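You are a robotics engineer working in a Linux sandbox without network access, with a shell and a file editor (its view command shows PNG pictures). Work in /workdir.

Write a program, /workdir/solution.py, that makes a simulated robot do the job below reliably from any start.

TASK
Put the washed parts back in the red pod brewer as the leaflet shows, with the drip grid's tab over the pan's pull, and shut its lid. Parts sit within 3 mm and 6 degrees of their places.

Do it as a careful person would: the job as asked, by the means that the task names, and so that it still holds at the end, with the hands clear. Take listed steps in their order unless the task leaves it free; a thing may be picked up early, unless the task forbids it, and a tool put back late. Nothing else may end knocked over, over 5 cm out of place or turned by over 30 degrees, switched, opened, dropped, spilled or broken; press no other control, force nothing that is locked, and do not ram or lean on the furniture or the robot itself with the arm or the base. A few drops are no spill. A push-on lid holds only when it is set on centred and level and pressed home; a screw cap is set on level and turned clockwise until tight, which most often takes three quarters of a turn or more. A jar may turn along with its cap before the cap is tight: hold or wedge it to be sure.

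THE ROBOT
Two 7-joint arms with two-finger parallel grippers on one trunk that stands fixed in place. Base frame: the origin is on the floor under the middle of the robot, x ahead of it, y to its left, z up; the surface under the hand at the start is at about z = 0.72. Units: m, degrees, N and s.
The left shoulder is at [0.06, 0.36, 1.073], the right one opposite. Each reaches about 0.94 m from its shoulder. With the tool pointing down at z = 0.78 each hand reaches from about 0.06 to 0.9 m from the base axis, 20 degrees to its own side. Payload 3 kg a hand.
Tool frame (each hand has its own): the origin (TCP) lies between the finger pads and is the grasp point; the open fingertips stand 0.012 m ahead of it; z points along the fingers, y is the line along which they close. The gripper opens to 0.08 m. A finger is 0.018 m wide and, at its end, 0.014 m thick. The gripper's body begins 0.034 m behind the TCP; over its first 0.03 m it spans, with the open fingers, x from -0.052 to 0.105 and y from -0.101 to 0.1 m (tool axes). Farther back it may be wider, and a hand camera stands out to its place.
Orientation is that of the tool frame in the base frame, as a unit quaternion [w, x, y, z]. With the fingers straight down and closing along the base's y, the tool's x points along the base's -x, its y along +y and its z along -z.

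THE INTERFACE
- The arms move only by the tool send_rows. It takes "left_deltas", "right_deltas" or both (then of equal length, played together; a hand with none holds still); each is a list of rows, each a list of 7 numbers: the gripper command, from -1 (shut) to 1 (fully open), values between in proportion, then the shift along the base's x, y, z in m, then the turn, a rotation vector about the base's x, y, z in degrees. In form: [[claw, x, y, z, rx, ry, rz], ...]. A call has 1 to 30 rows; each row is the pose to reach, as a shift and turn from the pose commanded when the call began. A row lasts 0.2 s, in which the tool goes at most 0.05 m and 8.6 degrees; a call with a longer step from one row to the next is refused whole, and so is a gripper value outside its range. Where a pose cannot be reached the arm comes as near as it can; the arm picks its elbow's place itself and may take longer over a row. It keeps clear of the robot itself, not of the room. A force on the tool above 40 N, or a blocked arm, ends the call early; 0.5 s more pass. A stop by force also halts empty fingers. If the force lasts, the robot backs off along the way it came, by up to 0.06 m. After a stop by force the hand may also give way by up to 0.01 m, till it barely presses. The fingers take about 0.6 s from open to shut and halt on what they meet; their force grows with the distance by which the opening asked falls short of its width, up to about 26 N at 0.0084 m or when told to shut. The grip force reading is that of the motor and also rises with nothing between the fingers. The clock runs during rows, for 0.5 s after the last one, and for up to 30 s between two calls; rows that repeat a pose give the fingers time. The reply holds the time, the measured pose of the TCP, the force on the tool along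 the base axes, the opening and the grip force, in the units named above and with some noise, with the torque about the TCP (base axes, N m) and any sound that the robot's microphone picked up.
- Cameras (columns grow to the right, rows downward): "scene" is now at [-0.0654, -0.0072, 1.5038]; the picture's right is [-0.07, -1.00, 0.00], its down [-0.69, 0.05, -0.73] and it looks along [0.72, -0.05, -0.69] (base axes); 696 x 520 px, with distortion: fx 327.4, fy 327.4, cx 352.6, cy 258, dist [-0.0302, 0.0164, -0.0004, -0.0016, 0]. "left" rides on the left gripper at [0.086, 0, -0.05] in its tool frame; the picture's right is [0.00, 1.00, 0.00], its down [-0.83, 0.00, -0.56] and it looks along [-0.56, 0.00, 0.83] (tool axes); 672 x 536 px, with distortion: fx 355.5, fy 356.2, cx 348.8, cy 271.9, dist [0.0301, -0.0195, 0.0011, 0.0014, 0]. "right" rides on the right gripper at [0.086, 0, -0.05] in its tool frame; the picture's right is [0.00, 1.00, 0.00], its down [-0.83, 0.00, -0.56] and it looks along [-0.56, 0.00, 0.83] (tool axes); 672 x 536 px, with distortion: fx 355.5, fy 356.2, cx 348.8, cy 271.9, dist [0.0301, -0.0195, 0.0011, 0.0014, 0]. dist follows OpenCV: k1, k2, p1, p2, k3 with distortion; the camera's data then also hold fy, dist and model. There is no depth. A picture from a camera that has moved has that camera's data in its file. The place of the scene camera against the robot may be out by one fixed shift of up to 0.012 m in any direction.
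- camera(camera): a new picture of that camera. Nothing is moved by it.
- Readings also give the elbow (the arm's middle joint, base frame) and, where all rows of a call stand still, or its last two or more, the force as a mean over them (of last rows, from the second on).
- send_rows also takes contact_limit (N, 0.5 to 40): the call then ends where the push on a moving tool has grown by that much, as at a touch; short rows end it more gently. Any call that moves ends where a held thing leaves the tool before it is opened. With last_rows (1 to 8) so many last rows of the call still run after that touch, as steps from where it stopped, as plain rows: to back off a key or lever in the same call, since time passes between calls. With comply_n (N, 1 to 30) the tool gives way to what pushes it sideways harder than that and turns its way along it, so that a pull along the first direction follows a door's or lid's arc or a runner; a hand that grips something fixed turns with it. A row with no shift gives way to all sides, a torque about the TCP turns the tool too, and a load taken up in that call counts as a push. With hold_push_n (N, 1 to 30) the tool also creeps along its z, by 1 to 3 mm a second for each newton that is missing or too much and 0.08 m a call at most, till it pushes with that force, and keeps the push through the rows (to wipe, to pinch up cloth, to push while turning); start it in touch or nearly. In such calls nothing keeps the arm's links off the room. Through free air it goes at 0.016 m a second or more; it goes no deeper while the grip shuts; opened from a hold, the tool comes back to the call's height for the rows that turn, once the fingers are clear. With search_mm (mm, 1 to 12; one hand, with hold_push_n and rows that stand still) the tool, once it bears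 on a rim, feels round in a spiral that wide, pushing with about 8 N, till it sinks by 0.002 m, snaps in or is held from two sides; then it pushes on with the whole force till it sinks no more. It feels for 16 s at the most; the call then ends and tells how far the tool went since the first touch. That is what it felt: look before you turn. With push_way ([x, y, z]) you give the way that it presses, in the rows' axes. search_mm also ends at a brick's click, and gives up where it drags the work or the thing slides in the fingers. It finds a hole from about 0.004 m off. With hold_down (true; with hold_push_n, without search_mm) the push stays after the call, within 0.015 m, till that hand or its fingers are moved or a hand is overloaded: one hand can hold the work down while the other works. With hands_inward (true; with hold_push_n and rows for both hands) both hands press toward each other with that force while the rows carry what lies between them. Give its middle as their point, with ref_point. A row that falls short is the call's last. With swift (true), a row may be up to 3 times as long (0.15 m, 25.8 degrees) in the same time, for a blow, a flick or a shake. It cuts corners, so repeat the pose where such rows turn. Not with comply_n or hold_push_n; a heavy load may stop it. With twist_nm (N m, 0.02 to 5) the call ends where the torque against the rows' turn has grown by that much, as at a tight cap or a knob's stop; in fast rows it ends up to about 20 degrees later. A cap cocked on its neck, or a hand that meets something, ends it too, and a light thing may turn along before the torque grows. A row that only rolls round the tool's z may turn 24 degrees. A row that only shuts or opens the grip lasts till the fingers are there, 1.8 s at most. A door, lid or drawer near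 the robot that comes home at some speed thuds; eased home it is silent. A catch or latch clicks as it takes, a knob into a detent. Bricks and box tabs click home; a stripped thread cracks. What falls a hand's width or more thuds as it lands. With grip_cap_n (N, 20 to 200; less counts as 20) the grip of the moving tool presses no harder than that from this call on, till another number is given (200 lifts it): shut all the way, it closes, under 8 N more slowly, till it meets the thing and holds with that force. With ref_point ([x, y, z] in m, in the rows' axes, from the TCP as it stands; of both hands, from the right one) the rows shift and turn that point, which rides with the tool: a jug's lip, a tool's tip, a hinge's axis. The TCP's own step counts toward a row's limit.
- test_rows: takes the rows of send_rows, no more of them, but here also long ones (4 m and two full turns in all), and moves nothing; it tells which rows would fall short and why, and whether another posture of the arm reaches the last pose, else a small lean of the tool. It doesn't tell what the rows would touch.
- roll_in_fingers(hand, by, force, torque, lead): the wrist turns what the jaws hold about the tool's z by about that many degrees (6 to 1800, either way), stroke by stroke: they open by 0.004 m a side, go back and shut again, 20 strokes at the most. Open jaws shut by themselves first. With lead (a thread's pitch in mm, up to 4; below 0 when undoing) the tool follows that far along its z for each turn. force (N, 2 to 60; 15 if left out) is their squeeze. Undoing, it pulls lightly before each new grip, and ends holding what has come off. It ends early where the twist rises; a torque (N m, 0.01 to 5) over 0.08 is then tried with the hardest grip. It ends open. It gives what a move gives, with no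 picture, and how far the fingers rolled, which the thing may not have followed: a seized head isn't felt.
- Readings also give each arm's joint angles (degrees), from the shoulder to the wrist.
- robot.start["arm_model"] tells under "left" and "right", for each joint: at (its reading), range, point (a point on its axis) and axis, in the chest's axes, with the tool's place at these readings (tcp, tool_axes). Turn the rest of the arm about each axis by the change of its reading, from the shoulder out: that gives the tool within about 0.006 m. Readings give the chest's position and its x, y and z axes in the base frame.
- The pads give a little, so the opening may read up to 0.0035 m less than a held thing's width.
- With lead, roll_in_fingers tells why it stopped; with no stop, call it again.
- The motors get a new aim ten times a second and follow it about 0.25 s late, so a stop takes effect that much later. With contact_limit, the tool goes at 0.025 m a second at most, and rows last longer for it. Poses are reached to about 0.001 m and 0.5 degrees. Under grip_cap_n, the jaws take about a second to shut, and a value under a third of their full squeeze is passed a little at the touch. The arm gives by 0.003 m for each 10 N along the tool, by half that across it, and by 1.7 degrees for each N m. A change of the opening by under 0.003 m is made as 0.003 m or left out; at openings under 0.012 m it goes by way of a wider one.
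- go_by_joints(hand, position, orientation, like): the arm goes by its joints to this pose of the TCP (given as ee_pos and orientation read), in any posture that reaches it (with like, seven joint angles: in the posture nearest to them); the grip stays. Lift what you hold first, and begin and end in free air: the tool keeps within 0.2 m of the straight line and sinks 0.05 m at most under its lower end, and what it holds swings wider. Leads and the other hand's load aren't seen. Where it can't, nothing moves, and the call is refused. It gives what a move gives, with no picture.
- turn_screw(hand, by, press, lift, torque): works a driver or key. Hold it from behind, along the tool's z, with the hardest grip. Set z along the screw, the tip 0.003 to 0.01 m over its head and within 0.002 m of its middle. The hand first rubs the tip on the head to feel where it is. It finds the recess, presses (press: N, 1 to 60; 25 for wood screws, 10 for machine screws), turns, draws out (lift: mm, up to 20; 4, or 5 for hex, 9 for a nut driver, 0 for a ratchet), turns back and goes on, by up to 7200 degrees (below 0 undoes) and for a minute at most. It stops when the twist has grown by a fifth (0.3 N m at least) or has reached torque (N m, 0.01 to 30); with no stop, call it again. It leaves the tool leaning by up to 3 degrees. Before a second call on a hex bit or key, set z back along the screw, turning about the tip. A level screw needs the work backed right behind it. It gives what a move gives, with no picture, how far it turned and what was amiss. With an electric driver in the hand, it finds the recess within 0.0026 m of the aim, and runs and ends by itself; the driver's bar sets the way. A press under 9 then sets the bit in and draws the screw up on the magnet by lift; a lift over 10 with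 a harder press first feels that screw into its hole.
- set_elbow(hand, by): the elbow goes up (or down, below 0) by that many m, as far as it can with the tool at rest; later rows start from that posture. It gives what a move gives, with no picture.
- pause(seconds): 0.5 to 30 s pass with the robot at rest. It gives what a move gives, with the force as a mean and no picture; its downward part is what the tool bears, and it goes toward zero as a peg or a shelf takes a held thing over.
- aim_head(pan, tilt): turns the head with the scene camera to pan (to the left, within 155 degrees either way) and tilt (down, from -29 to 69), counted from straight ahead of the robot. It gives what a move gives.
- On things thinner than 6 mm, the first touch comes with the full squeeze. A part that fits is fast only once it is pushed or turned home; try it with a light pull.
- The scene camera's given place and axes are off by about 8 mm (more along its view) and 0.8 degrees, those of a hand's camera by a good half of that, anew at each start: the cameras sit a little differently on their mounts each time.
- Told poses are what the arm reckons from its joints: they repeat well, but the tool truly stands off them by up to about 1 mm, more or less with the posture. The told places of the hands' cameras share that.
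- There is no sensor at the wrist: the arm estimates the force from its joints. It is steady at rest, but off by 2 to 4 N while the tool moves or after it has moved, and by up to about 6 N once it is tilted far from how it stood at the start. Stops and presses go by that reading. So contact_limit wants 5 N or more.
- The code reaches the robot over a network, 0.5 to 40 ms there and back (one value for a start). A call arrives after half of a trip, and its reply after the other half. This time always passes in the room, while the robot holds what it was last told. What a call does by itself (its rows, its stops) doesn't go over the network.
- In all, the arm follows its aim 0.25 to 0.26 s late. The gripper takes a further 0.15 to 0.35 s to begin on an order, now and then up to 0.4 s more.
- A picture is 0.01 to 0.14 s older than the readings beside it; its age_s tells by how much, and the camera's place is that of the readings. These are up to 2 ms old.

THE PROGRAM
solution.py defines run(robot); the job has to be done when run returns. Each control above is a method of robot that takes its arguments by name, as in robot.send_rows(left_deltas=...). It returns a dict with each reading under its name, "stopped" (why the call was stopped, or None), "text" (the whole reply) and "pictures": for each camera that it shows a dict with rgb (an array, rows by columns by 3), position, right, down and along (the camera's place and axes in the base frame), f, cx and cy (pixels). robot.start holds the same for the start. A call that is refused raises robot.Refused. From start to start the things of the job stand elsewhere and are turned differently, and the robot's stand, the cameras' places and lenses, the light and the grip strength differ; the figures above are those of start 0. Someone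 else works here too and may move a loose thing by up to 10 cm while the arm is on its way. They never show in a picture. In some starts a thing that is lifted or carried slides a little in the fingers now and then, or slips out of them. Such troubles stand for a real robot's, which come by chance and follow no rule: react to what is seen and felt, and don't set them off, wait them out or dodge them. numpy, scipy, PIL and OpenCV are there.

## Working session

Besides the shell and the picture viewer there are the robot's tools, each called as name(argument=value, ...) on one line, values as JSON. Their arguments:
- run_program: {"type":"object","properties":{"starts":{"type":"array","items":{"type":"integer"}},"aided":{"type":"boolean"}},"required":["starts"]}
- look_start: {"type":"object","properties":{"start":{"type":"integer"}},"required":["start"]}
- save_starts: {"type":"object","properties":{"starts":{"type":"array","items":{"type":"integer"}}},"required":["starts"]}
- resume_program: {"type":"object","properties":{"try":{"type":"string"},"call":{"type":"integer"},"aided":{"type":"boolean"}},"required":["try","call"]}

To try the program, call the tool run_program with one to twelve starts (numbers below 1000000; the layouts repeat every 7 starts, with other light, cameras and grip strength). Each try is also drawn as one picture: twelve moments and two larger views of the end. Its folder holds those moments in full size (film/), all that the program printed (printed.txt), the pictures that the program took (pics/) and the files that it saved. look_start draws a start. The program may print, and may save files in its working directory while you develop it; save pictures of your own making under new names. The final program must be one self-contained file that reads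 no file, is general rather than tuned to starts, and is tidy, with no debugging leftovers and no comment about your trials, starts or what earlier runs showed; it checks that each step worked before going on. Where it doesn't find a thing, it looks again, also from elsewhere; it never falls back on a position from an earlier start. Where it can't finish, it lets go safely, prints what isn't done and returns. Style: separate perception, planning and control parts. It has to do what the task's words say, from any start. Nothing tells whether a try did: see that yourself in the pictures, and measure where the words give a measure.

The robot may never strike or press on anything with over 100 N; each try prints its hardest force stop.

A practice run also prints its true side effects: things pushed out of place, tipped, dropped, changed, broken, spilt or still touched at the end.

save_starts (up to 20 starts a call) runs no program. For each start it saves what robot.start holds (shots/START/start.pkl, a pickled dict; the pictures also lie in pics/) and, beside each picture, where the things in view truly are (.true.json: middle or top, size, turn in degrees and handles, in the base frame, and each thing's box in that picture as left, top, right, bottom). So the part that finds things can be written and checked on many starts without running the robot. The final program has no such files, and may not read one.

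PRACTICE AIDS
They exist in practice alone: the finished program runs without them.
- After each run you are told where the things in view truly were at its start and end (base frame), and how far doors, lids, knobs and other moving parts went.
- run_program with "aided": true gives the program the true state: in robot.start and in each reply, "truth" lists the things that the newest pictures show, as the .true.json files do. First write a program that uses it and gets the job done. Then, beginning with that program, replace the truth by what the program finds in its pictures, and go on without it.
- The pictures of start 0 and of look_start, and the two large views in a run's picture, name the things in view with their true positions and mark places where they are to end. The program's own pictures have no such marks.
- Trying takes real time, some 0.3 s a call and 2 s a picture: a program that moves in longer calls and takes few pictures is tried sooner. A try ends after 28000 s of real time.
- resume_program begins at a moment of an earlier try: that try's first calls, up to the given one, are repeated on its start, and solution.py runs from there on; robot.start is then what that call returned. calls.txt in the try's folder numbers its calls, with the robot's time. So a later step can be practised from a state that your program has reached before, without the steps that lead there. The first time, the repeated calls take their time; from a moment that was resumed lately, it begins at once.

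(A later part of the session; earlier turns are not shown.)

```bash
cd /workdir && wc -l src/*.py && cat src/a_geometry.py src/b_shapes.py src/c_parts.py
```

```text
  104 src/a_geometry.py
  136 src/b_shapes.py
  118 src/c_parts.py
  161 src/d_vision.py
  322 src/e_locate.py
  371 src/f_plan.py
   99 src/g_control.py
  357 src/h_job.py
 1668 total
"""Reassembles the red pod brewer: pan, grid, tank, filter, cover, pod holder, then the lid.

Perception fits solid models of the parts to the edges in the hand cameras' pictures, planning
picks grips and collision-free ways, and control moves the arms under force limits. Every part is
measured in the fingers before it goes in, and measured again in its place after it is let go.
Units are metres, degrees and newtons; a pose is a 4 x 4 matrix.
"""
import copy
import itertools
from functools import partial

import cv2
import numpy as np
from scipy.spatial.transform import Rotation


class Trouble(Exception):
    """Something did not go as planned, and the scene may have changed."""


class Moved(Trouble):
    """A loose part is not where it was taken to be."""


class Hopeless(Exception):
    """The job cannot be finished."""


# ======================================================================================
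# Geometry
# ======================================================================================

UP = np.array([0.0, 0.0, 1.0])


def pose(position=(0, 0, 0), rotation=None):
    result = np.eye(4)
    result[:3, 3] = position
    if rotation is not None:
        result[:3, :3] = rotation
    return result


def shift(x=0.0, y=0.0, z=0.0):
    return pose((x, y, z))


def turn(axis, degrees):
    return pose(rotation=Rotation.from_euler(axis, degrees, degrees=True).as_matrix())


def flat(x, y, z, yaw):
    return shift(x, y, z) @ turn("z", yaw)


def inverse(frame):
    back = frame[:3, :3].T
    return pose(-back @ frame[:3, 3], back)


def apply(frame, points):
    return np.asarray(points) @ frame[:3, :3].T + frame[:3, 3]


def from_twist(vector):
    """The pose for a shift and a rotation vector (radians)."""
    return pose(vector[:3], Rotation.from_rotvec(vector[3:]).as_matrix())


def to_twist(frame):
    return np.r_[frame[:3, 3], Rotation.from_matrix(frame[:3, :3]).as_rotvec()]


def yaw_of(frame):
    return float(np.degrees(np.arctan2(frame[1, 0], frame[0, 0])))


def tilt_of(frame):
    return float(np.degrees(np.arccos(np.clip(frame[2, 2], -1, 1))))


def gap_between(a, b):
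    """Distance and angle between two poses."""
    twist = to_twist(inverse(a) @ b)
    return float(np.linalg.norm(twist[:3])), float(np.degrees(np.linalg.norm(twist[3:])))


def wrap(angle, period=360.0):
    return (angle + period / 2) % period - period / 2


def unit(vectors):
    return vectors / np.maximum(np.linalg.norm(vectors, axis=-1, keepdims=True), 1e-12)


def dot(a, b):
    return np.einsum("...i,...i->...", a, b)


def spread(metres, degrees):
    """Standard deviations of a twist, each given as one number or one for each axis."""
    return np.r_[np.broadcast_to(metres, 3), np.radians(np.broadcast_to(degrees, 3))]


# ======================================================================================
# Perception: models of the things
# ======================================================================================

COLOURS = {
    "table": (0.76, 0.76, 0.73), "black": (0.16, 0.16, 0.16), "red": (0.50, 0.13, 0.12),
    "blue": (0.14, 0.24, 0.56), "steel": (0.55, 0.56, 0.55), "cream": (0.72, 0.71, 0.65),
    "shade": (0.35, 0.35, 0.33), "glass": (0.30, 0.47, 0.54), "robot": (np.nan,) * 3,
}
GLASS_SHEEN = 0.22


class Shape:
    """Boxes and upright cylinders, with sample points along the edges that can be seen.

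    An outline sample lies on the axis of a rounded edge between two faces and counts where the
    edge is a silhouette. A mark is a border between two colours on a surface.
    """

    def __init__(self, spacing=0.004):
        self.spacing = spacing
        self.solids = []
        self._parts = []

    def _add(self, point, tangent, first, second, radius=0.0, side=0.0, mark=None):
        colours = [COLOURS[name] for name in mark] if mark else [0, 0]
        columns = [np.broadcast_to(v, point.shape) for v in (point, tangent, first, second, *colours)]
        self._parts.append(np.column_stack(columns + [np.full((len(point), 2), (radius, side))]))

    def _along(self, start, end):
        start, end = np.asarray(start, float), np.asarray(end, float)
        count = max(1, round(np.linalg.norm(end - start) / self.spacing))
        steps = (np.arange(count) + 0.5) / count
        return start + steps[:, None] * (end - start), unit(end - start)

    def _around(self, radius):
        count = round(2 * np.pi * radius / self.spacing)
        angles = 2 * np.pi * np.arange(count) / count
        radial = np.column_stack([np.cos(angles), np.sin(angles), 0 * angles])
        return radial, np.cross(UP, radial)

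    def box_edges(self, x, y, z, bevel, top_bevel=None):
        corners, axes = np.sort([x, y, z]).T, np.eye(3)
        for axis, i, j in itertools.product(range(3), (0, 1), (0, 1)):
            a, b = (axis + 1) % 3, (axis + 2) % 3
            first, second = (2 * i - 1) * axes[a], (2 * j - 1) * axes[b]
            radius = top_bevel if top_bevel is not None and (first + second)[2] > 0 else bevel
            ends = corners + [[bevel], [-bevel]] * axes[axis]
            ends[:, a], ends[:, b] = corners[i, a], corners[j, b]
            self._add(*self._along(*(ends - radius * (first + second))), first, second, radius)
        return self

    def box(self, x, y, z, colour, bevel=0.0, outline=True):
        self.solids.append((False, *np.sort([x, y, z]).T, colour))
        return self.box_edges(x, y, z, bevel) if outline else self

    def walls(self, x, y, z, thickness, colour, outline=True):
        for sign, wall_x, wall_y in zip((1, -1), x, y):
            self.box((wall_x, wall_x + sign * thickness), y, z, colour, outline=outline)
            self.box(x, (wall_y, wall_y + sign * thickness), z, colour, outline=outline)
        return self

    def cylinder(self, radius, z, colour, bevel=0.0):
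        self.solids.append((True, np.array([-radius, -radius, z[0]]), np.array([radius, radius, z[1]]), colour))
        radial, tangent = self._around(radius)
        for sign, height in zip((-1, 1), z):
            centre = (radius - bevel) * radial + (height - sign * bevel) * UP
            self._add(centre, tangent, radial, sign * UP, bevel)
            self._add(*self._along((z[0] + bevel) * UP, (z[1] - bevel) * UP), 0, 0, radius, sign)
        return self

    def line_mark(self, start, end, across, before, beyond):
        """On a top face: the colour changes from `before` to `beyond` in the direction `across`."""
        self._add(*self._along(start, end), across, UP, mark=(before, beyond))
        return self

    def ring_mark(self, centre, radius, inside, outside):
        radial, tangent = self._around(radius)
        self._add(centre + radius * radial, tangent, radial, UP, mark=(inside, outside))
        return self

    def done(self):
        table = np.vstack(self._parts) if self._parts else np.zeros((0, 20))
        self.point, self.tangent, self.first, self.second, self.inner, self.outer = np.split(table[:, :18], 6, axis=1)
        self.radius, self.side = table[:, 18], table[:, 19]
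        self.is_mark = self.inner.any(axis=1)
        self.is_round, self.low, self.high = (np.array([s[i] for s in self.solids]) for i in range(3))
        self.colours = np.array([COLOURS[s[3]] for s in self.solids])
        self.is_glass = self.solids[0][3] == "glass"
        self.bounds = np.array([self.low.min(axis=0), self.high.max(axis=0)])
        inside = np.abs(self.point[:, 2] - self.bounds[:, 2].mean()) + self.radius < np.ptp(self.bounds[:, 2]) / 2
        hull = ~self.is_mark & ((self.side == 0) | ((self.side > 0) & inside))
        self.balls = self.point[hull], self.radius[hull]
        return self

    def hit(self, eye, rays):
        """Distance along each ray to the first solid that it meets, and that solid's colour."""
        with np.errstate(divide="ignore", invalid="ignore"):
            ends = (np.stack([self.low, self.high]) - eye)[:, None] / rays[None, :, None]
        near, far = ends.min(axis=0).max(axis=2), ends.max(axis=0).min(axis=2)
        if self.is_round.any():
            a, b = dot(rays[:, :2], rays[:, :2])[:, None] + 1e-12, (rays[:, :2] @ eye[:2])[:, None]
            root = b * b - a * (eye[:2] @ eye[:2] - self.high[:, 0] ** 2)
            half = np.sqrt(np.maximum(root, 0))
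            near = np.where(self.is_round, np.maximum(near, (-b - half) / a), near)
            far = np.where(self.is_round, np.minimum(far, (-b + half) / a), far)
        near = np.where((near < far) & (near > 0), near, np.inf)
        return near.min(axis=1), self.colours[near.argmin(axis=1)]

    def distance(self, points):
        """Distance from each point to the nearest solid."""
        beyond = np.abs(points[:, None] - (self.low + self.high) / 2) - (self.high - self.low) / 2
        beyond = np.maximum(beyond, 0)
        across = np.hypot(beyond[..., 0], beyond[..., 1])
        radial = np.maximum(np.hypot(points[:, 0], points[:, 1])[:, None] - self.high[:, 0], 0)
        return np.hypot(np.where(self.is_round, radial, across), beyond[..., 2]).min(axis=1)


def both(half):
    return -half, half


class Body:
    """A shape at a pose in the base frame."""

    def __init__(self, shape, frame):
        self.shape, self.frame = shape, frame

    def distance(self, points):
        return self.shape.distance(apply(inverse(self.frame), points))

    def lowest(self):
        points, radius = self.shape.balls
        return float(np.min(apply(self.frame, points)[:, 2] - radius))


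# Each thing's frame has its origin under its middle, x toward the brewer's back, y to its left.

def brewer_shape():
    shape = Shape(0.005)
    shape.box(both(0.1047), both(0.0557), (0, 0.012), "black", 0.0035)                # base
    shape.box((0.0011, 0.1017), both(0.0497), (0.003, 0.1997), "red", 0.0075)         # column
    shape.box((-0.0768, 0.006), both(0.0449), (0.1482, 0.1997), "red")                # head
    shape.box((-0.0729, 0.002), both(0.0403), (0.141, 0.1482), "black")
    shape.ring_mark((-0.0351, 0, 0.1997), 0.0258, "black", "red")                     # well
    for sign in (1, -1):
        shape.box((-0.0926, 0.001), (sign * 0.049, sign * 0.0534), (0.012, 0.0217), "black", 0.001)    # rail
        shape.box((0.0094, 0.0244), (sign * 0.0334, sign * 0.0408), (0.1997, 0.2258), "red", 0.002)    # hinge
    shape.box((-0.0187, 0.0988), (-0.1277, -0.05), (0, 0.012), "black", 0.0035)       # tank seat
    return shape.walls((-0.0152, 0.0952), (-0.1242, -0.0633), (0.012, 0.0252), 0.0022, "black").done()


def lid_shape():
    """In the hinge's frame, shut."""
    shape = Shape().box((-0.0943, -0.0148), both(0.0451), (-0.001, 0.0052), "black", 0.0025)
    shape.box((-0.0943, -0.091), both(0.0451), (-0.0193, 0.002), "black", 0.001)
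    for sign in (1, -1):
        shape.box((-0.0943, -0.0148), (sign * 0.042, sign * 0.0451), (-0.0193, 0.002), "black", 0.001)
    shape.box((-0.016, -0.0036), both(0.032), (-0.001, 0.0052), "black", outline=False)
    return shape.box((-0.1162, -0.0943), both(0.0218), (-0.0021, 0.0045), "steel", 0.002).done()


def pan_shape():
    shape = Shape().walls(both(0.0546), both(0.0472), (0, 0.0254), 0.0023, "black")
    shape.box(both(0.0546), both(0.0472), (0, 0.002), "black", outline=False)
    return shape.box((-0.0796, -0.0526), both(0.0154), (0.0079, 0.0236), "black", 0.003).done()


def grid_shape():
    shape = Shape().box(both(0.0514), both(0.0437), (0, 0.0028), "steel")
    shape.box((-0.0505, -0.0455), both(0.016), (0.0028, 0.0195), "steel", 0.001)
    for y, (sign, x) in itertools.product(np.linspace(-0.035, 0.035, 8), ((-1, -0.040), (1, 0.045))):
        side = y + sign * 0.0017
        shape.line_mark((-0.040, side, 0.0028), (0.045, side, 0.0028), (0, sign, 0), "shade", "steel")
        shape.line_mark((x, y - 0.0017, 0.0028), (x, y + 0.0017, 0.0028), (sign, 0, 0), "shade", "steel")
    return shape.done()


def tank_shape():
    x, y, z = both(0.0519), both(0.0268), (0, 0.1602)
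    shape = Shape().box_edges(x, y, z, 0.004, 0.0015).walls(x, y, z, 0.003, "glass", outline=False)
    return shape.box(x, y, (0, 0.004), "glass", outline=False).done()


def filter_shape():
    shape = Shape(0.002).cylinder(0.0161, (0, 0.010), "cream", 0.0018).cylinder(0.0161, (0.010, 0.0278), "black")
    shape.cylinder(0.0161, (0.0278, 0.0405), "cream", 0.002).cylinder(0.0115, (0.0365, 0.0462), "cream", 0.0005)
    return shape.cylinder(0.0049, (0.0462, 0.1253), "blue").cylinder(0.010, (0.1253, 0.1461), "blue", 0.0022).done()


def cover_shape():
    shape = Shape().box(both(0.0527), both(0.0278), (0.008, 0.0118), "black", 0.0015)
    shape.box(both(0.048), both(0.022), (0, 0.010), "black", 0.002)
    return shape.box(both(0.0237), both(0.0055), (0.009, 0.027), "black", 0.002).done()


def holder_shape():
    shape = Shape(0.002).cylinder(0.0254, (0.008, 0.0641), "cream", 0.0006).cylinder(0.020, (0, 0.008), "shade")
    return shape.ring_mark((0, 0, 0.0641), 0.0213, "shade", "cream").done()


def tones(colours, table=COLOURS["table"]):
    """How much brighter and how much bluer than the table colours are, as logarithms."""
    relative = np.log(colours + 0.06) - np.log(np.float32(table) + 0.06)
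    return relative @ np.float32((0.3, 0.5, 0.2)), relative[..., 2] - relative[..., 0]


# Shades in which one kind of thing stands out; a step of 1 is a clear edge.

def by_darkness(bright, blue):
    return np.clip(bright, -1.4, 0) / 0.5


def by_blackness(bright, blue):
    return np.clip(bright - 2 * np.minimum(blue + 0.2, 0), -1.3, -0.3) / 0.5


def by_greyness(bright, blue):
    return np.clip(bright, -1.0, 0.4) / 0.14


def by_tint(bright, blue):
    return np.clip(blue, 0.02, 0.25) / 0.07


def by_blueness(bright, blue):
    return np.clip(blue, 0.2, 1.0) / 0.4 + np.clip(bright, -1.0, -0.3) / -0.6


class Kind:
    """A kind of thing. It looks the same after a turn of `period` degrees (0: after any turn)."""

    def __init__(self, name, shape, period, shade):
        self.name, self.shape, self.period, self.shade = name, shape, period, shade
        self.middle = shape.bounds.mean(axis=0)


BREWER = Kind("brewer", brewer_shape(), 360, by_darkness)
LID = Kind("lid", lid_shape(), 360, by_blackness)
PAN = Kind("drip pan", pan_shape(), 360, by_blackness)
GRID = Kind("drip grid", grid_shape(), 360, by_greyness)
TANK = Kind("water tank", tank_shape(), 180, by_tint)
FILTER = Kind("water filter", filter_shape(), 0, by_blueness)
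COVER = Kind("tank cover", cover_shape(), 180, by_blackness)
HOLDER = Kind("pod holder", holder_shape(), 0, by_greyness)

HINGE = shift(0.017, 0, 0.219)
LID_OPEN = 105.0
HANDLE, HANDLE_WIDTH = (-0.111, 0, 0.001), 0.044
TABLE_HEIGHT = 0.72
TABLE_AREA = ((0.52, 1.0), (-0.6, 0.52))
BREWER_AREA = ((0.58, 0.86), (-0.2, 0.16))
```

```bash
cd /workdir && cat src/d_vision.py src/e_locate.py
```

```text
# ======================================================================================
# Perception: pictures and edges
# ======================================================================================

MOUNT = pose((0.086, 0, -0.05), np.array([[0, 1, 0], [-0.8264, 0, -0.5631], [-0.5631, 0, 0.8264]]).T)


def finger_shape(gap):
    """What the fingers hide from their own camera, in the tool frame."""
    shape = Shape()
    for sign in (1, -1):
        inner = gap / 2 - 0.002
        shape.box(both(0.012), (sign * inner, sign * (inner + 0.020)), (-0.015, 0.014), "robot", outline=False)
        shape.box(both(0.014), (sign * inner, sign * (inner + 0.034)), (-0.040, -0.004), "robot", outline=False)
    return shape.done()


class Calibration:
    """A hand camera's pose relative to its told pose, and the pixels by which bright bleeds into dark."""

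    def __init__(self):
        self.error, self.bleed = np.eye(4), 0.3


class View:
    """A picture from a hand camera."""

    def __init__(self, picture, gap, calibration):
        self.rgb = picture["rgb"].astype(np.float32) / 255
        axes = np.column_stack([picture["right"], picture["down"], picture["along"]])
        self.told = pose(picture["position"], Rotation.from_matrix(axes).as_matrix())
        self.tool = self.told @ inverse(MOUNT)
        self.calibration = calibration
        self.focal = np.array([picture["f"], picture.get("fy", picture["f"])])
        self.centre = np.array([picture["cx"], picture["cy"]])
        self.lens = np.asarray(picture.get("dist", np.zeros(5)), float)
        self.fingers = Body(finger_shape(gap), self.tool)

    @property
    def camera(self):
        return self.told @ self.calibration.error

    def pixels(self, local):
        """Projects points that are given in the camera's frame."""
        k1, k2, p1, p2, k3 = self.lens
        depth = np.maximum(local[..., 2], 1e-3)
        x, y = np.clip(local[..., 0] / depth, -1.3, 1.3), np.clip(local[..., 1] / depth, -1.3, 1.3)
        r2 = x * x + y * y
        gain = 1 + r2 * (k1 + r2 * (k2 + r2 * k3)) + 2 * (p1 * y + p2 * x)
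        return np.stack([x * gain + p2 * r2, y * gain + p1 * r2], axis=-1) * self.focal + self.centre

    def project(self, points):
        return self.pixels(apply(inverse(self.camera), points))

    def shows(self, pixels, margin=6):
        return ((pixels >= margin) & (pixels < np.array(self.rgb.shape[1::-1]) - margin)).all(axis=-1)

    def sample(self, pixels):
        grid = pixels.astype(np.float32)
        return cv2.remap(self.rgb, grid[..., 0], grid[..., 1], cv2.INTER_LINEAR, borderMode=cv2.BORDER_REPLICATE)

    def table_colour(self):
        points = [(x, y, TABLE_HEIGHT) for x in np.arange(*TABLE_AREA[0], 0.01) for y in np.arange(*TABLE_AREA[1], 0.01)]
        pixels = self.project(np.array(points))
        pixels = pixels[self.shows(pixels)]
        colours = self.sample(pixels[None])[0] if len(pixels) > 20 else self.rgb[::16, ::16].reshape(-1, 3)
        low, high = np.percentile(colours.min(axis=1), (55, 90))
        return np.median(colours[(colours.min(axis=1) >= low) & (colours.min(axis=1) <= high)], axis=0)


def trace(eye, targets, bodies):
    """Depth and colour of what is seen toward each target, and the depth of glass on the way."""
    rays = unit(targets - eye)
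    depth, glass = np.full((2, len(rays)), np.inf)
    colour = np.tile(COLOURS["table"], (len(rays), 1))
    for body in bodies:
        reach, tone = body.shape.hit(apply(inverse(body.frame), eye), rays @ body.frame[:3, :3])
        if body.shape.is_glass:
            glass = np.minimum(glass, reach)
        else:
            colour[reach < depth] = tone[reach < depth]
            depth = np.minimum(depth, reach)
    colour[glass < depth] = colour[glass < depth] * COLOURS["glass"] + GLASS_SHEEN
    return depth, colour, glass


class Edges:
    """The edge samples of a body that a view should show, with the colour step across each."""

    def __init__(self, view, body, others=(), stride=1):
        shape, camera = body.shape, view.camera
        eye = apply(inverse(body.frame), camera[:3, 3])
        index = np.arange(0, len(shape.point), stride)
        point, tangent, first, second = (a[index] for a in (shape.point, shape.tangent, shape.first, shape.second))
        radius, side, is_mark = shape.radius[index, None], shape.side[index], shape.is_mark[index]
        sight = eye - point
        sight_across = sight - dot(sight, tangent)[:, None] * tangent
        lateral = unit(np.cross(tangent, sight_across))
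        lateral *= np.where(side != 0, side, np.sign(dot(lateral, first + second * ~is_mark[:, None])))[:, None]
        sine = np.minimum(radius / np.linalg.norm(sight_across, axis=1, keepdims=True), 1)
        normal = sine * unit(sight_across) + np.sqrt(1 - sine ** 2) * lateral
        on_outline = (dot(normal, first) >= 0) & (dot(normal, second) >= 0)
        keep = np.where(is_mark, dot(unit(sight), second) > 0.2, on_outline)
        surface = point + radius * normal
        keep &= view.shows(view.project(apply(body.frame, surface)))
        corner = np.where(side[:, None] != 0, surface, point + radius * (first + second))
        index, surface, corner, lateral, tangent, is_mark = (
            a[keep] for a in (index, surface, corner, lateral, tangent, is_mark))

        distance = np.linalg.norm(corner - eye, axis=1)
        probes = np.vstack([corner - 0.0004 * lateral, corner + 0.0004 * lateral, corner + 0.0018 * lateral])
        depth, colour, glass = trace(camera[:3, 3], apply(body.frame, probes), [body, view.fingers, *others])
        colour = colour.reshape(3, -1, 3)
        cover = (depth if shape.is_glass else np.minimum(depth, glass)).reshape(3, -1)
        inner, outer = np.where(is_mark[:, None], [shape.inner[index], shape.outer[index]], colour[:2])
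        keep = (cover[:2] > distance - 0.004 - shape.radius[index] / 4).all(axis=0) & ~np.isnan(colour).any(axis=(0, 2))
        keep &= is_mark | (np.abs(colour[2] - colour[1]).max(axis=1) < 0.1)
        keep &= np.linalg.norm(outer - inner, axis=1) > 0.15

        self.view = view
        self.inner, self.outer, self.cue = inner[keep], outer[keep], (outer - inner)[keep]
        self.polarity = np.sign(self.cue.sum(axis=1)) * ~is_mark[keep]
        self.points = apply(body.frame, surface[keep])
        self.pixel = view.project(self.points)
        self.along = unit(view.project(self.points + 1e-3 * tangent[keep] @ body.frame[:3, :3].T) - self.pixel)
        outward = view.project(self.points + 1e-3 * lateral[keep] @ body.frame[:3, :3].T) - self.pixel
        self.normal = self.along[:, ::-1] * (1, -1)
        self.normal *= np.sign(dot(self.normal, outward))[:, None]

    def __len__(self):
        return len(self.points)

    def search(self, reach):
        """Finds each edge in the picture, within `reach` pixels of where it is expected."""
        self.offset, self.found = np.zeros(len(self)), np.zeros(len(self), bool)
        if not len(self):
            return self
        steps = np.arange(-reach - 3, reach + 3.01, 0.5)
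        line = self.pixel[:, None] + steps[:, None] * self.normal[:, None]
        colours = sum(self.view.sample(line + s * self.along[:, None]) for s in (-2, -1, 0, 1, 2)) / 5
        signal = dot(colours, (self.cue / dot(self.cue, self.cue)[:, None])[:, None])
        kernel = np.arange(-5, 6) * np.exp(-np.arange(-5, 6) ** 2 / 8)
        slope = cv2.filter2D(signal, -1, kernel[None] / kernel[6:].sum())[:, 5:-5]
        steps = steps[6:-6]
        left, middle, right = slope[:, :-2], slope[:, 1:-1], slope[:, 2:]
        merit = np.where((middle >= left) & (middle > right), np.minimum(middle, 0.6), 0)
        pick = np.arange(len(self)), (merit * np.exp(-(steps / reach) ** 2)).argmax(axis=1)
        bend = np.minimum(left[pick] - 2 * middle[pick] + right[pick], -1e-9)
        self.found = merit[pick] > 0.15
        self.offset = steps[pick[1]] + 0.25 * (left[pick] - right[pick]) / bend
        self.offset += self.view.calibration.bleed * self.polarity
        return self

    def gradient(self):
        """How far each sample moves across its edge, in pixels for each metre of a base-frame shift."""
        camera = self.view.camera
        local = apply(inverse(camera), self.points)
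        across = self.normal * self.view.focal / local[:, 2:]
        return np.column_stack([across, -dot(across, local[:, :2]) / local[:, 2]]) @ camera[:3, :3].T


# ======================================================================================
# Perception: finding and fitting poses
# ======================================================================================

CERTAIN = 0.7       # the support from which a thing counts as found

# How far a guessed pose may be out, along and about each axis.
ON_TABLE = spread((0.02, 0.02, 0.0005), (0.1, 0.1, 20))
IN_PLACE = spread((0.0006, 0.0006, 0.0001), (0.05, 0.05, 0.5))
IN_FINGERS = spread((0.005, 0.0004, 0.005), (0.5, 10, 0.7))
AS_GRIPPED = spread((0.001, 0.0003, 0.0005), (0.15, 0.8, 0.4))
ANYHOW = spread(0.004, 3)
STEADY = spread(0.0007, 0.12)
SHIFTED = spread((0.02, 0.02, 0.0005), (0.05, 0.05, 5))
HINGED = spread(0.0002, (0.03, 5, 0.03))


class Unknown:
    """A body whose pose is to be fitted, and how far it may shift along and turn about an anchor's axes."""

    def __init__(self, body, sigma, anchor=None):
        self.body, self.sigma = body, sigma
        self.anchor = body.frame.copy() if anchor is None else anchor
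        self.mounted = inverse(self.anchor) @ body.frame
        self.twist = np.zeros(6)

    def advance(self, step):
        self.twist += step
        self.body.frame = self.anchor @ from_twist(self.twist) @ self.mounted


def twist_columns(edges, gradient, frame):
    return np.hstack([gradient @ frame[:3, :3], np.cross(edges.points - frame[:3, 3], gradient) @ frame[:3, :3]])


def fit(views, unknowns, scenery, reaches=(5, 3, 2.5), calibration=None):
    """Moves the unknown bodies, and corrects `calibration` if given, till model and picture edges meet."""
    bodies = [u.body for u in unknowns] + list(scenery)
    for reach in reaches:
        sigma, value = [u.sigma for u in unknowns], [u.twist for u in unknowns]
        if calibration is not None:
            sigma += [spread(0.005, 0.5), [0.15]]
            value += [to_twist(calibration.error), [calibration.bleed - 0.3]]
        weight, value = np.concatenate(sigma) ** -2.0, np.concatenate(value)
        rows, offsets = [], []
        for view, (k, unknown) in itertools.product(views, enumerate(unknowns)):
            edges = Edges(view, unknown.body, [b for b in bodies if b is not unknown.body]).search(reach)
            gradient, row = edges.gradient(), np.zeros((len(edges), len(value)))
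            row[:, 6 * k:6 * k + 6] = twist_columns(edges, gradient, unknown.anchor @ shift(*unknown.twist[:3]))
            if calibration is not None:
                row[:, -7:-1], row[:, -1] = -twist_columns(edges, gradient, view.camera), -edges.polarity
            rows.append(row[edges.found])
            offsets.append(edges.offset[edges.found])
        rows, offsets, step = np.vstack(rows), np.concatenate(offsets), np.zeros(len(value))
        for scale in np.geomspace(reach / 2, max(reach / 8, 0.4), 6):
            weighted = rows.T / (1 + ((offsets - rows @ step) / scale) ** 2)
            step = np.linalg.solve(weighted @ rows + np.diag(weight), weighted @ offsets - weight * value)
        for k, unknown in enumerate(unknowns):
            unknown.advance(step[6 * k:6 * k + 6])
        if calibration is not None:
            calibration.error = calibration.error @ from_twist(step[-7:-1])
            calibration.bleed += step[-1]


def agreement(views, body, scenery):
    """How many of the body's edge samples the pictures bear out, and how many they should."""
    searched = [Edges(view, body, scenery).search(2.5) for view in views]
    return sum(np.sum(e.found & (np.abs(e.offset) < 1.0)) for e in searched), sum(len(e) for e in searched)


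def support(views, body, scenery):
    agreeing, expected = agreement(views, body, scenery)
    return float(agreeing / max(expected, 0.08 * len(body.shape.point)))


def is_missing(view, body, scenery, samples):
    """Whether the view should show at least so many samples of the body, and does not."""
    agreeing, expected = agreement([view], body, scenery)
    return expected > samples and agreeing < 0.22 * expected


class Matcher:
    """Scores many poses of a thing at once, by edges of the right slant within `slack` pixels."""

    BINS = 16

    def __init__(self, view, kind, slack):
        self.view, self.kind = view, kind
        image = cv2.GaussianBlur(kind.shade(*tones(cv2.GaussianBlur(view.rgb, (0, 0), 0.7), view.table_colour())), (0, 0), 0.8)
        dx, dy = (cv2.Sobel(image, cv2.CV_32F, *order) / 2.5 for order in ((1, 0), (0, 1)))
        strength = np.clip(np.hypot(dx, dy) * 1.5 - 0.5, 0, 1)
        slant = np.arctan2(dy, dx)
        disc = cv2.getStructuringElement(cv2.MORPH_ELLIPSE, (2 * slack + 1, 2 * slack + 1))
        layers = []
        for angle in 2 * np.pi * np.arange(self.BINS) / self.BINS:
            layer = strength * (np.cos(slant - angle) > 0.92)
            layers.append(cv2.GaussianBlur(cv2.dilate(layer.astype(np.float32), disc), (0, 0), slack / 2))
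        self.layers = np.pad(np.array(layers), ((0, 0), (1, 1), (1, 1)))

    def best(self, frame, shifts, scenery=(), stride=1):
        """The score and pose of the best among the given base-frame shifts of `frame`."""
        edges = Edges(self.view, Body(self.kind.shape, frame), scenery, stride)
        rise = self.kind.shade(*tones(edges.outer)) - self.kind.shade(*tones(edges.inner))
        used = np.abs(rise) > 0.7
        normal = edges.normal[used] * np.sign(rise[used, None])
        bins = np.round(np.arctan2(normal[:, 1], normal[:, 0]) * self.BINS / (2 * np.pi)).astype(int) % self.BINS
        camera = self.view.camera
        local = apply(inverse(camera), edges.points[used]) + (shifts @ camera[:3, :3])[:, None]
        pixel = np.clip(self.view.pixels(local.astype(np.float32)) + 1.5, 0, np.array(self.layers.shape[:0:-1]) - 1)
        scores = self.layers[bins, pixel[..., 1].astype(int), pixel[..., 0].astype(int)].sum(axis=1)
        scores /= max(used.sum(), 0.06 * len(self.kind.shape.point) / stride) + 3
        return float(scores.max()), pose(shifts[scores.argmax()]) @ frame


def lattice(extent, step, first=(1, 0, 0), second=(0, 1, 0)):
    ticks = np.arange(-extent, extent + 1e-9, step)
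    return (ticks[:, None, None] * np.array(first) + ticks[:, None] * np.array(second)).reshape(-1, 3)


def around(frame):
    """The area into which a thing may have been shifted."""
    return [(middle - 0.12, middle + 0.12) for middle in frame[:2, 3]]


def leading(scored, count, apart):
    """The best poses that lie at least `apart` or 25 degrees from each other."""
    chosen = []
    for _, frame in sorted(scored, key=lambda entry: -entry[0]):
        if all(d > apart or a > 25 for d, a in (gap_between(frame, other) for other in chosen)):
            chosen.append(frame)
        if len(chosen) == count:
            break
    return chosen


def fitted(views, kind, frame, sigma, scenery, anchor=None, reaches=(6, 4, 3, 2.5)):
    """The support and pose of one thing, fitted from a guess."""
    body = Body(kind.shape, frame)
    fit(views, [Unknown(body, sigma, anchor)], scenery, reaches)
    return support(views, body, scenery), body.frame


def best_of(results):
    return max(results, key=lambda result: result[0], default=(0.0, None))


def overlaps(kind, frame, scenery):
    points = apply(frame, kind.middle + 0.8 * (kind.shape.point[::4] - kind.middle))
    return any(np.mean(b.distance(points) == 0) > 0.03 for b in scenery)


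def refine_on_table(view, kind, guesses, scenery, extent=0.012):
    """The support and pose of the best fit near any of the guesses."""
    matcher, results = Matcher(view, kind, 2), []
    for guess in guesses:
        anchor = pose(guess[:3, 3])
        turns = np.arange(-9, 10, 3) if kind.period else [0]
        scored = [matcher.best(anchor @ turn("z", a) @ inverse(anchor) @ guess, lattice(extent, 0.002), scenery)
                  for a in turns]
        results += [fitted([view], kind, f, ON_TABLE, scenery, pose(f[:3, 3])) for f in leading(scored, 2, 0.005)]
    return best_of((quality * min(1.0, share_in_sight(view, Body(kind.shape, frame), scenery) / 0.6), frame)
                   for quality, frame in results if not overlaps(kind, frame, scenery))


def find_on_table(view, kind, height, scenery, area):
    """Searches the part of the table in `area` (x and y limits) for an upright thing."""
    matcher, cell = Matcher(view, kind, 4), 0.08
    stride = len(kind.shape.point) // 350 + 1
    yaws = np.arange(-kind.period / 2, kind.period / 2, 12) if kind.period else [0]
    scored = []
    for x, y in itertools.product(*(np.arange(low + cell / 2, high + cell / 2, cell) for low, high in area)):
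        if view.shows(view.project(np.array([x, y, height])), -20):
            scored += [matcher.best(flat(x, y, height, yaw), lattice(cell / 2, 0.008), (), stride) for yaw in yaws]
    scored = [entry for entry in sorted(scored, key=lambda entry: -entry[0])[:80]
              if not overlaps(kind, entry[1], scenery)]
    return refine_on_table(view, kind, leading(scored, 5, 0.02), scenery)


def find_in_fingers(view, kind, tool, hold, scenery):
    """The support and pose of a part that has slid or turned between the pads."""
    matcher = Matcher(view, kind, 2)
    shifts = lattice(0.012, 0.001, tool[:3, 0], tool[:3, 2])
    scored = [matcher.best(tool @ turn("y", a) @ hold, shifts, scenery) for a in np.arange(-30, 30.1, 1.5)]
    guesses = [tool @ hold] + leading(scored, 3, 0.003)
    return best_of(fitted([view], kind, frame, IN_FINGERS, scenery, tool) for frame in guesses)


def share_in_sight(view, body, scenery):
    """Roughly how much of a body is within the picture and not hidden."""
    points = apply(body.frame, body.shape.point[::6])
    eye = view.camera[:3, 3]
    depth, _, glass = trace(eye, points, [view.fingers, *(b for b in scenery if b is not body)])
    free = np.minimum(depth, glass) > np.linalg.norm(points - eye, axis=1)
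    return float(np.mean(free & view.shows(view.project(points))))


class Load:
    """A part in the fingers: its pose in the tool frame as gripped, and as last measured."""

    def __init__(self, kind, grip, hold):
        self.kind, self.grip, self.gripped, self.hold = kind, grip, hold, hold

    def measure(self, view, tool, scenery):
        kept = support([view], Body(self.kind.shape, tool @ self.hold), scenery)
        quality, frame = fitted([view], self.kind, tool @ self.gripped, AS_GRIPPED, scenery, tool)
        if max(kept, quality) < 0.75:
            better, slid = find_in_fingers(view, self.kind, tool, self.gripped, scenery)
            if better > max(kept + 0.15, quality + 0.15, 0.65):
                quality, frame, self.gripped = better, slid, inverse(tool) @ slid
        if quality > max(kept, 0.65):
            self.hold = inverse(tool) @ frame


class Scene:
    """What is known of the table and the things on it."""

    def __init__(self):
        self.table = TABLE_HEIGHT
        self.brewer = None          # its pose
        self.lid = LID_OPEN         # its angle
        self.loose = {}             # the poses of parts that lie about
        self.seated = {}            # the poses of parts in the brewer, in the brewer's frame

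    def frame(self, kind):
        if kind is BREWER:
            return self.brewer
        if kind is LID:
            return self.brewer @ HINGE @ turn("y", self.lid)
        return self.brewer @ self.seated[kind] if kind in self.seated else self.loose[kind]

    def bodies(self, *without):
        kinds = [BREWER, LID, *self.seated, *self.loose] if self.brewer is not None else []
        return [Body(kind.shape, self.frame(kind)) for kind in kinds if kind not in without]

    def place(self, step):
        return self.frame(step.parent) @ step.place

    def after(self, step):
        """The scene as it will be once a step is done."""
        later = copy.copy(self)
        later.loose = {kind: frame for kind, frame in self.loose.items() if kind is not step.kind}
        later.seated = {**self.seated, step.kind: inverse(self.brewer) @ self.place(step)}
        return later

    def guess_brewer(self, view):
        """Finds the brewer roughly, with a camera that is not yet calibrated."""
        quality, frame = find_on_table(view, BREWER, self.table, [], BREWER_AREA)
        if quality > 0.25:
            self.brewer = frame
        return quality > 0.25

    def calibrate(self, views, calibration):
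        """Fits the brewer and a camera's errors to several views; returns whether they agree."""
        brewer = Body(BREWER.shape, self.brewer)
        unknown = Unknown(brewer, spread((0.02, 0.02, 0.003), (0.1, 0.1, 5)))
        fit(views, [unknown], self.bodies(BREWER), (18, 12, 8, 5, 3, 2.5), calibration)
        agreed = support(views, brewer, self.bodies(BREWER)) > 0.65
        if agreed:
            self.brewer, self.table = brewer.frame, brewer.frame[2, 3]
        return agreed

    def brewer_in(self, view, others=()):
        """The brewer's pose as this view has it, with its arm's own small errors."""
        scenery = [*self.bodies(BREWER), *others]
        quality, frame = fitted([view], BREWER, self.brewer, STEADY, scenery, None, (4, 2.5))
        if quality < 0.5 and is_missing(view, Body(BREWER.shape, frame), scenery, 150):
            raise Trouble("the brewer is no longer where it was")
        return frame if quality > 0.5 else self.brewer

    def tie_brewer_to(self, view, others=()):
        self.brewer = self.brewer_in(view, others)

    def tie_to_brewer(self, view, others=()):
        view.told = self.brewer @ inverse(self.brewer_in(view, others)) @ view.told

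    def track_brewer(self, view, others=()):
        """Measures the brewer afresh, also if it has been shifted; returns whether it was found."""
        before = self.brewer
        for reaches in ((5, 3, 2.5), (24, 16, 10, 6, 3, 2.5), None):
            guess = before
            if reaches is None:
                guess = find_on_table(view, BREWER, self.table, others, around(before))[1]
            self.brewer = before if guess is None else guess
            for reach in reaches or (5, 3, 2.5):
                scenery = [*self.bodies(BREWER, LID), *others]
                quality, self.brewer = fitted([view], BREWER, self.brewer, SHIFTED, scenery, None, [reach])
            if quality > 0.6:
                return True
        self.brewer = before
        return False

    def read_lid(self, view):
        """Measures the lid's angle; returns whether the lid was found."""
        hinge, scenery = self.brewer @ HINGE, self.bodies(LID)
        quality, frame = best_of(fitted([view], LID, hinge @ turn("y", angle), HINGED, scenery, None, (8, 4, 2.5))
                                 for angle in np.linspace(0, LID_OPEN, 22))
        if quality > 0.5:
            self.lid = np.degrees(to_twist(inverse(hinge) @ frame)[4])
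        return quality > 0.5

    def spot(self, view, kind, area):
        """Looks for a loose part within `area`; returns whether it is there."""
        quality, frame = find_on_table(view, kind, self.table, self.bodies(kind), area)
        if quality > CERTAIN:
            self.loose[kind] = frame
        return quality > CERTAIN

    def follow(self, view, kind):
        """Measures a loose part afresh, also if it has been moved; returns whether it was found."""
        quality, frame = refine_on_table(view, kind, [self.loose[kind]], self.bodies(kind))
        if quality > CERTAIN or (quality > 0.55 and gap_between(frame, self.loose[kind])[0] < 0.002):
            self.loose[kind] = frame
            return True
        return self.spot(view, kind, around(self.loose[kind]))

    def review(self, view, *without):
        """Follows those loose parts that the view should show and does not."""
        for kind in [k for k in self.loose if k not in without]:
            if is_missing(view, Body(kind.shape, self.loose[kind]), self.bodies(kind), 50):
                self.follow(view, kind)
```

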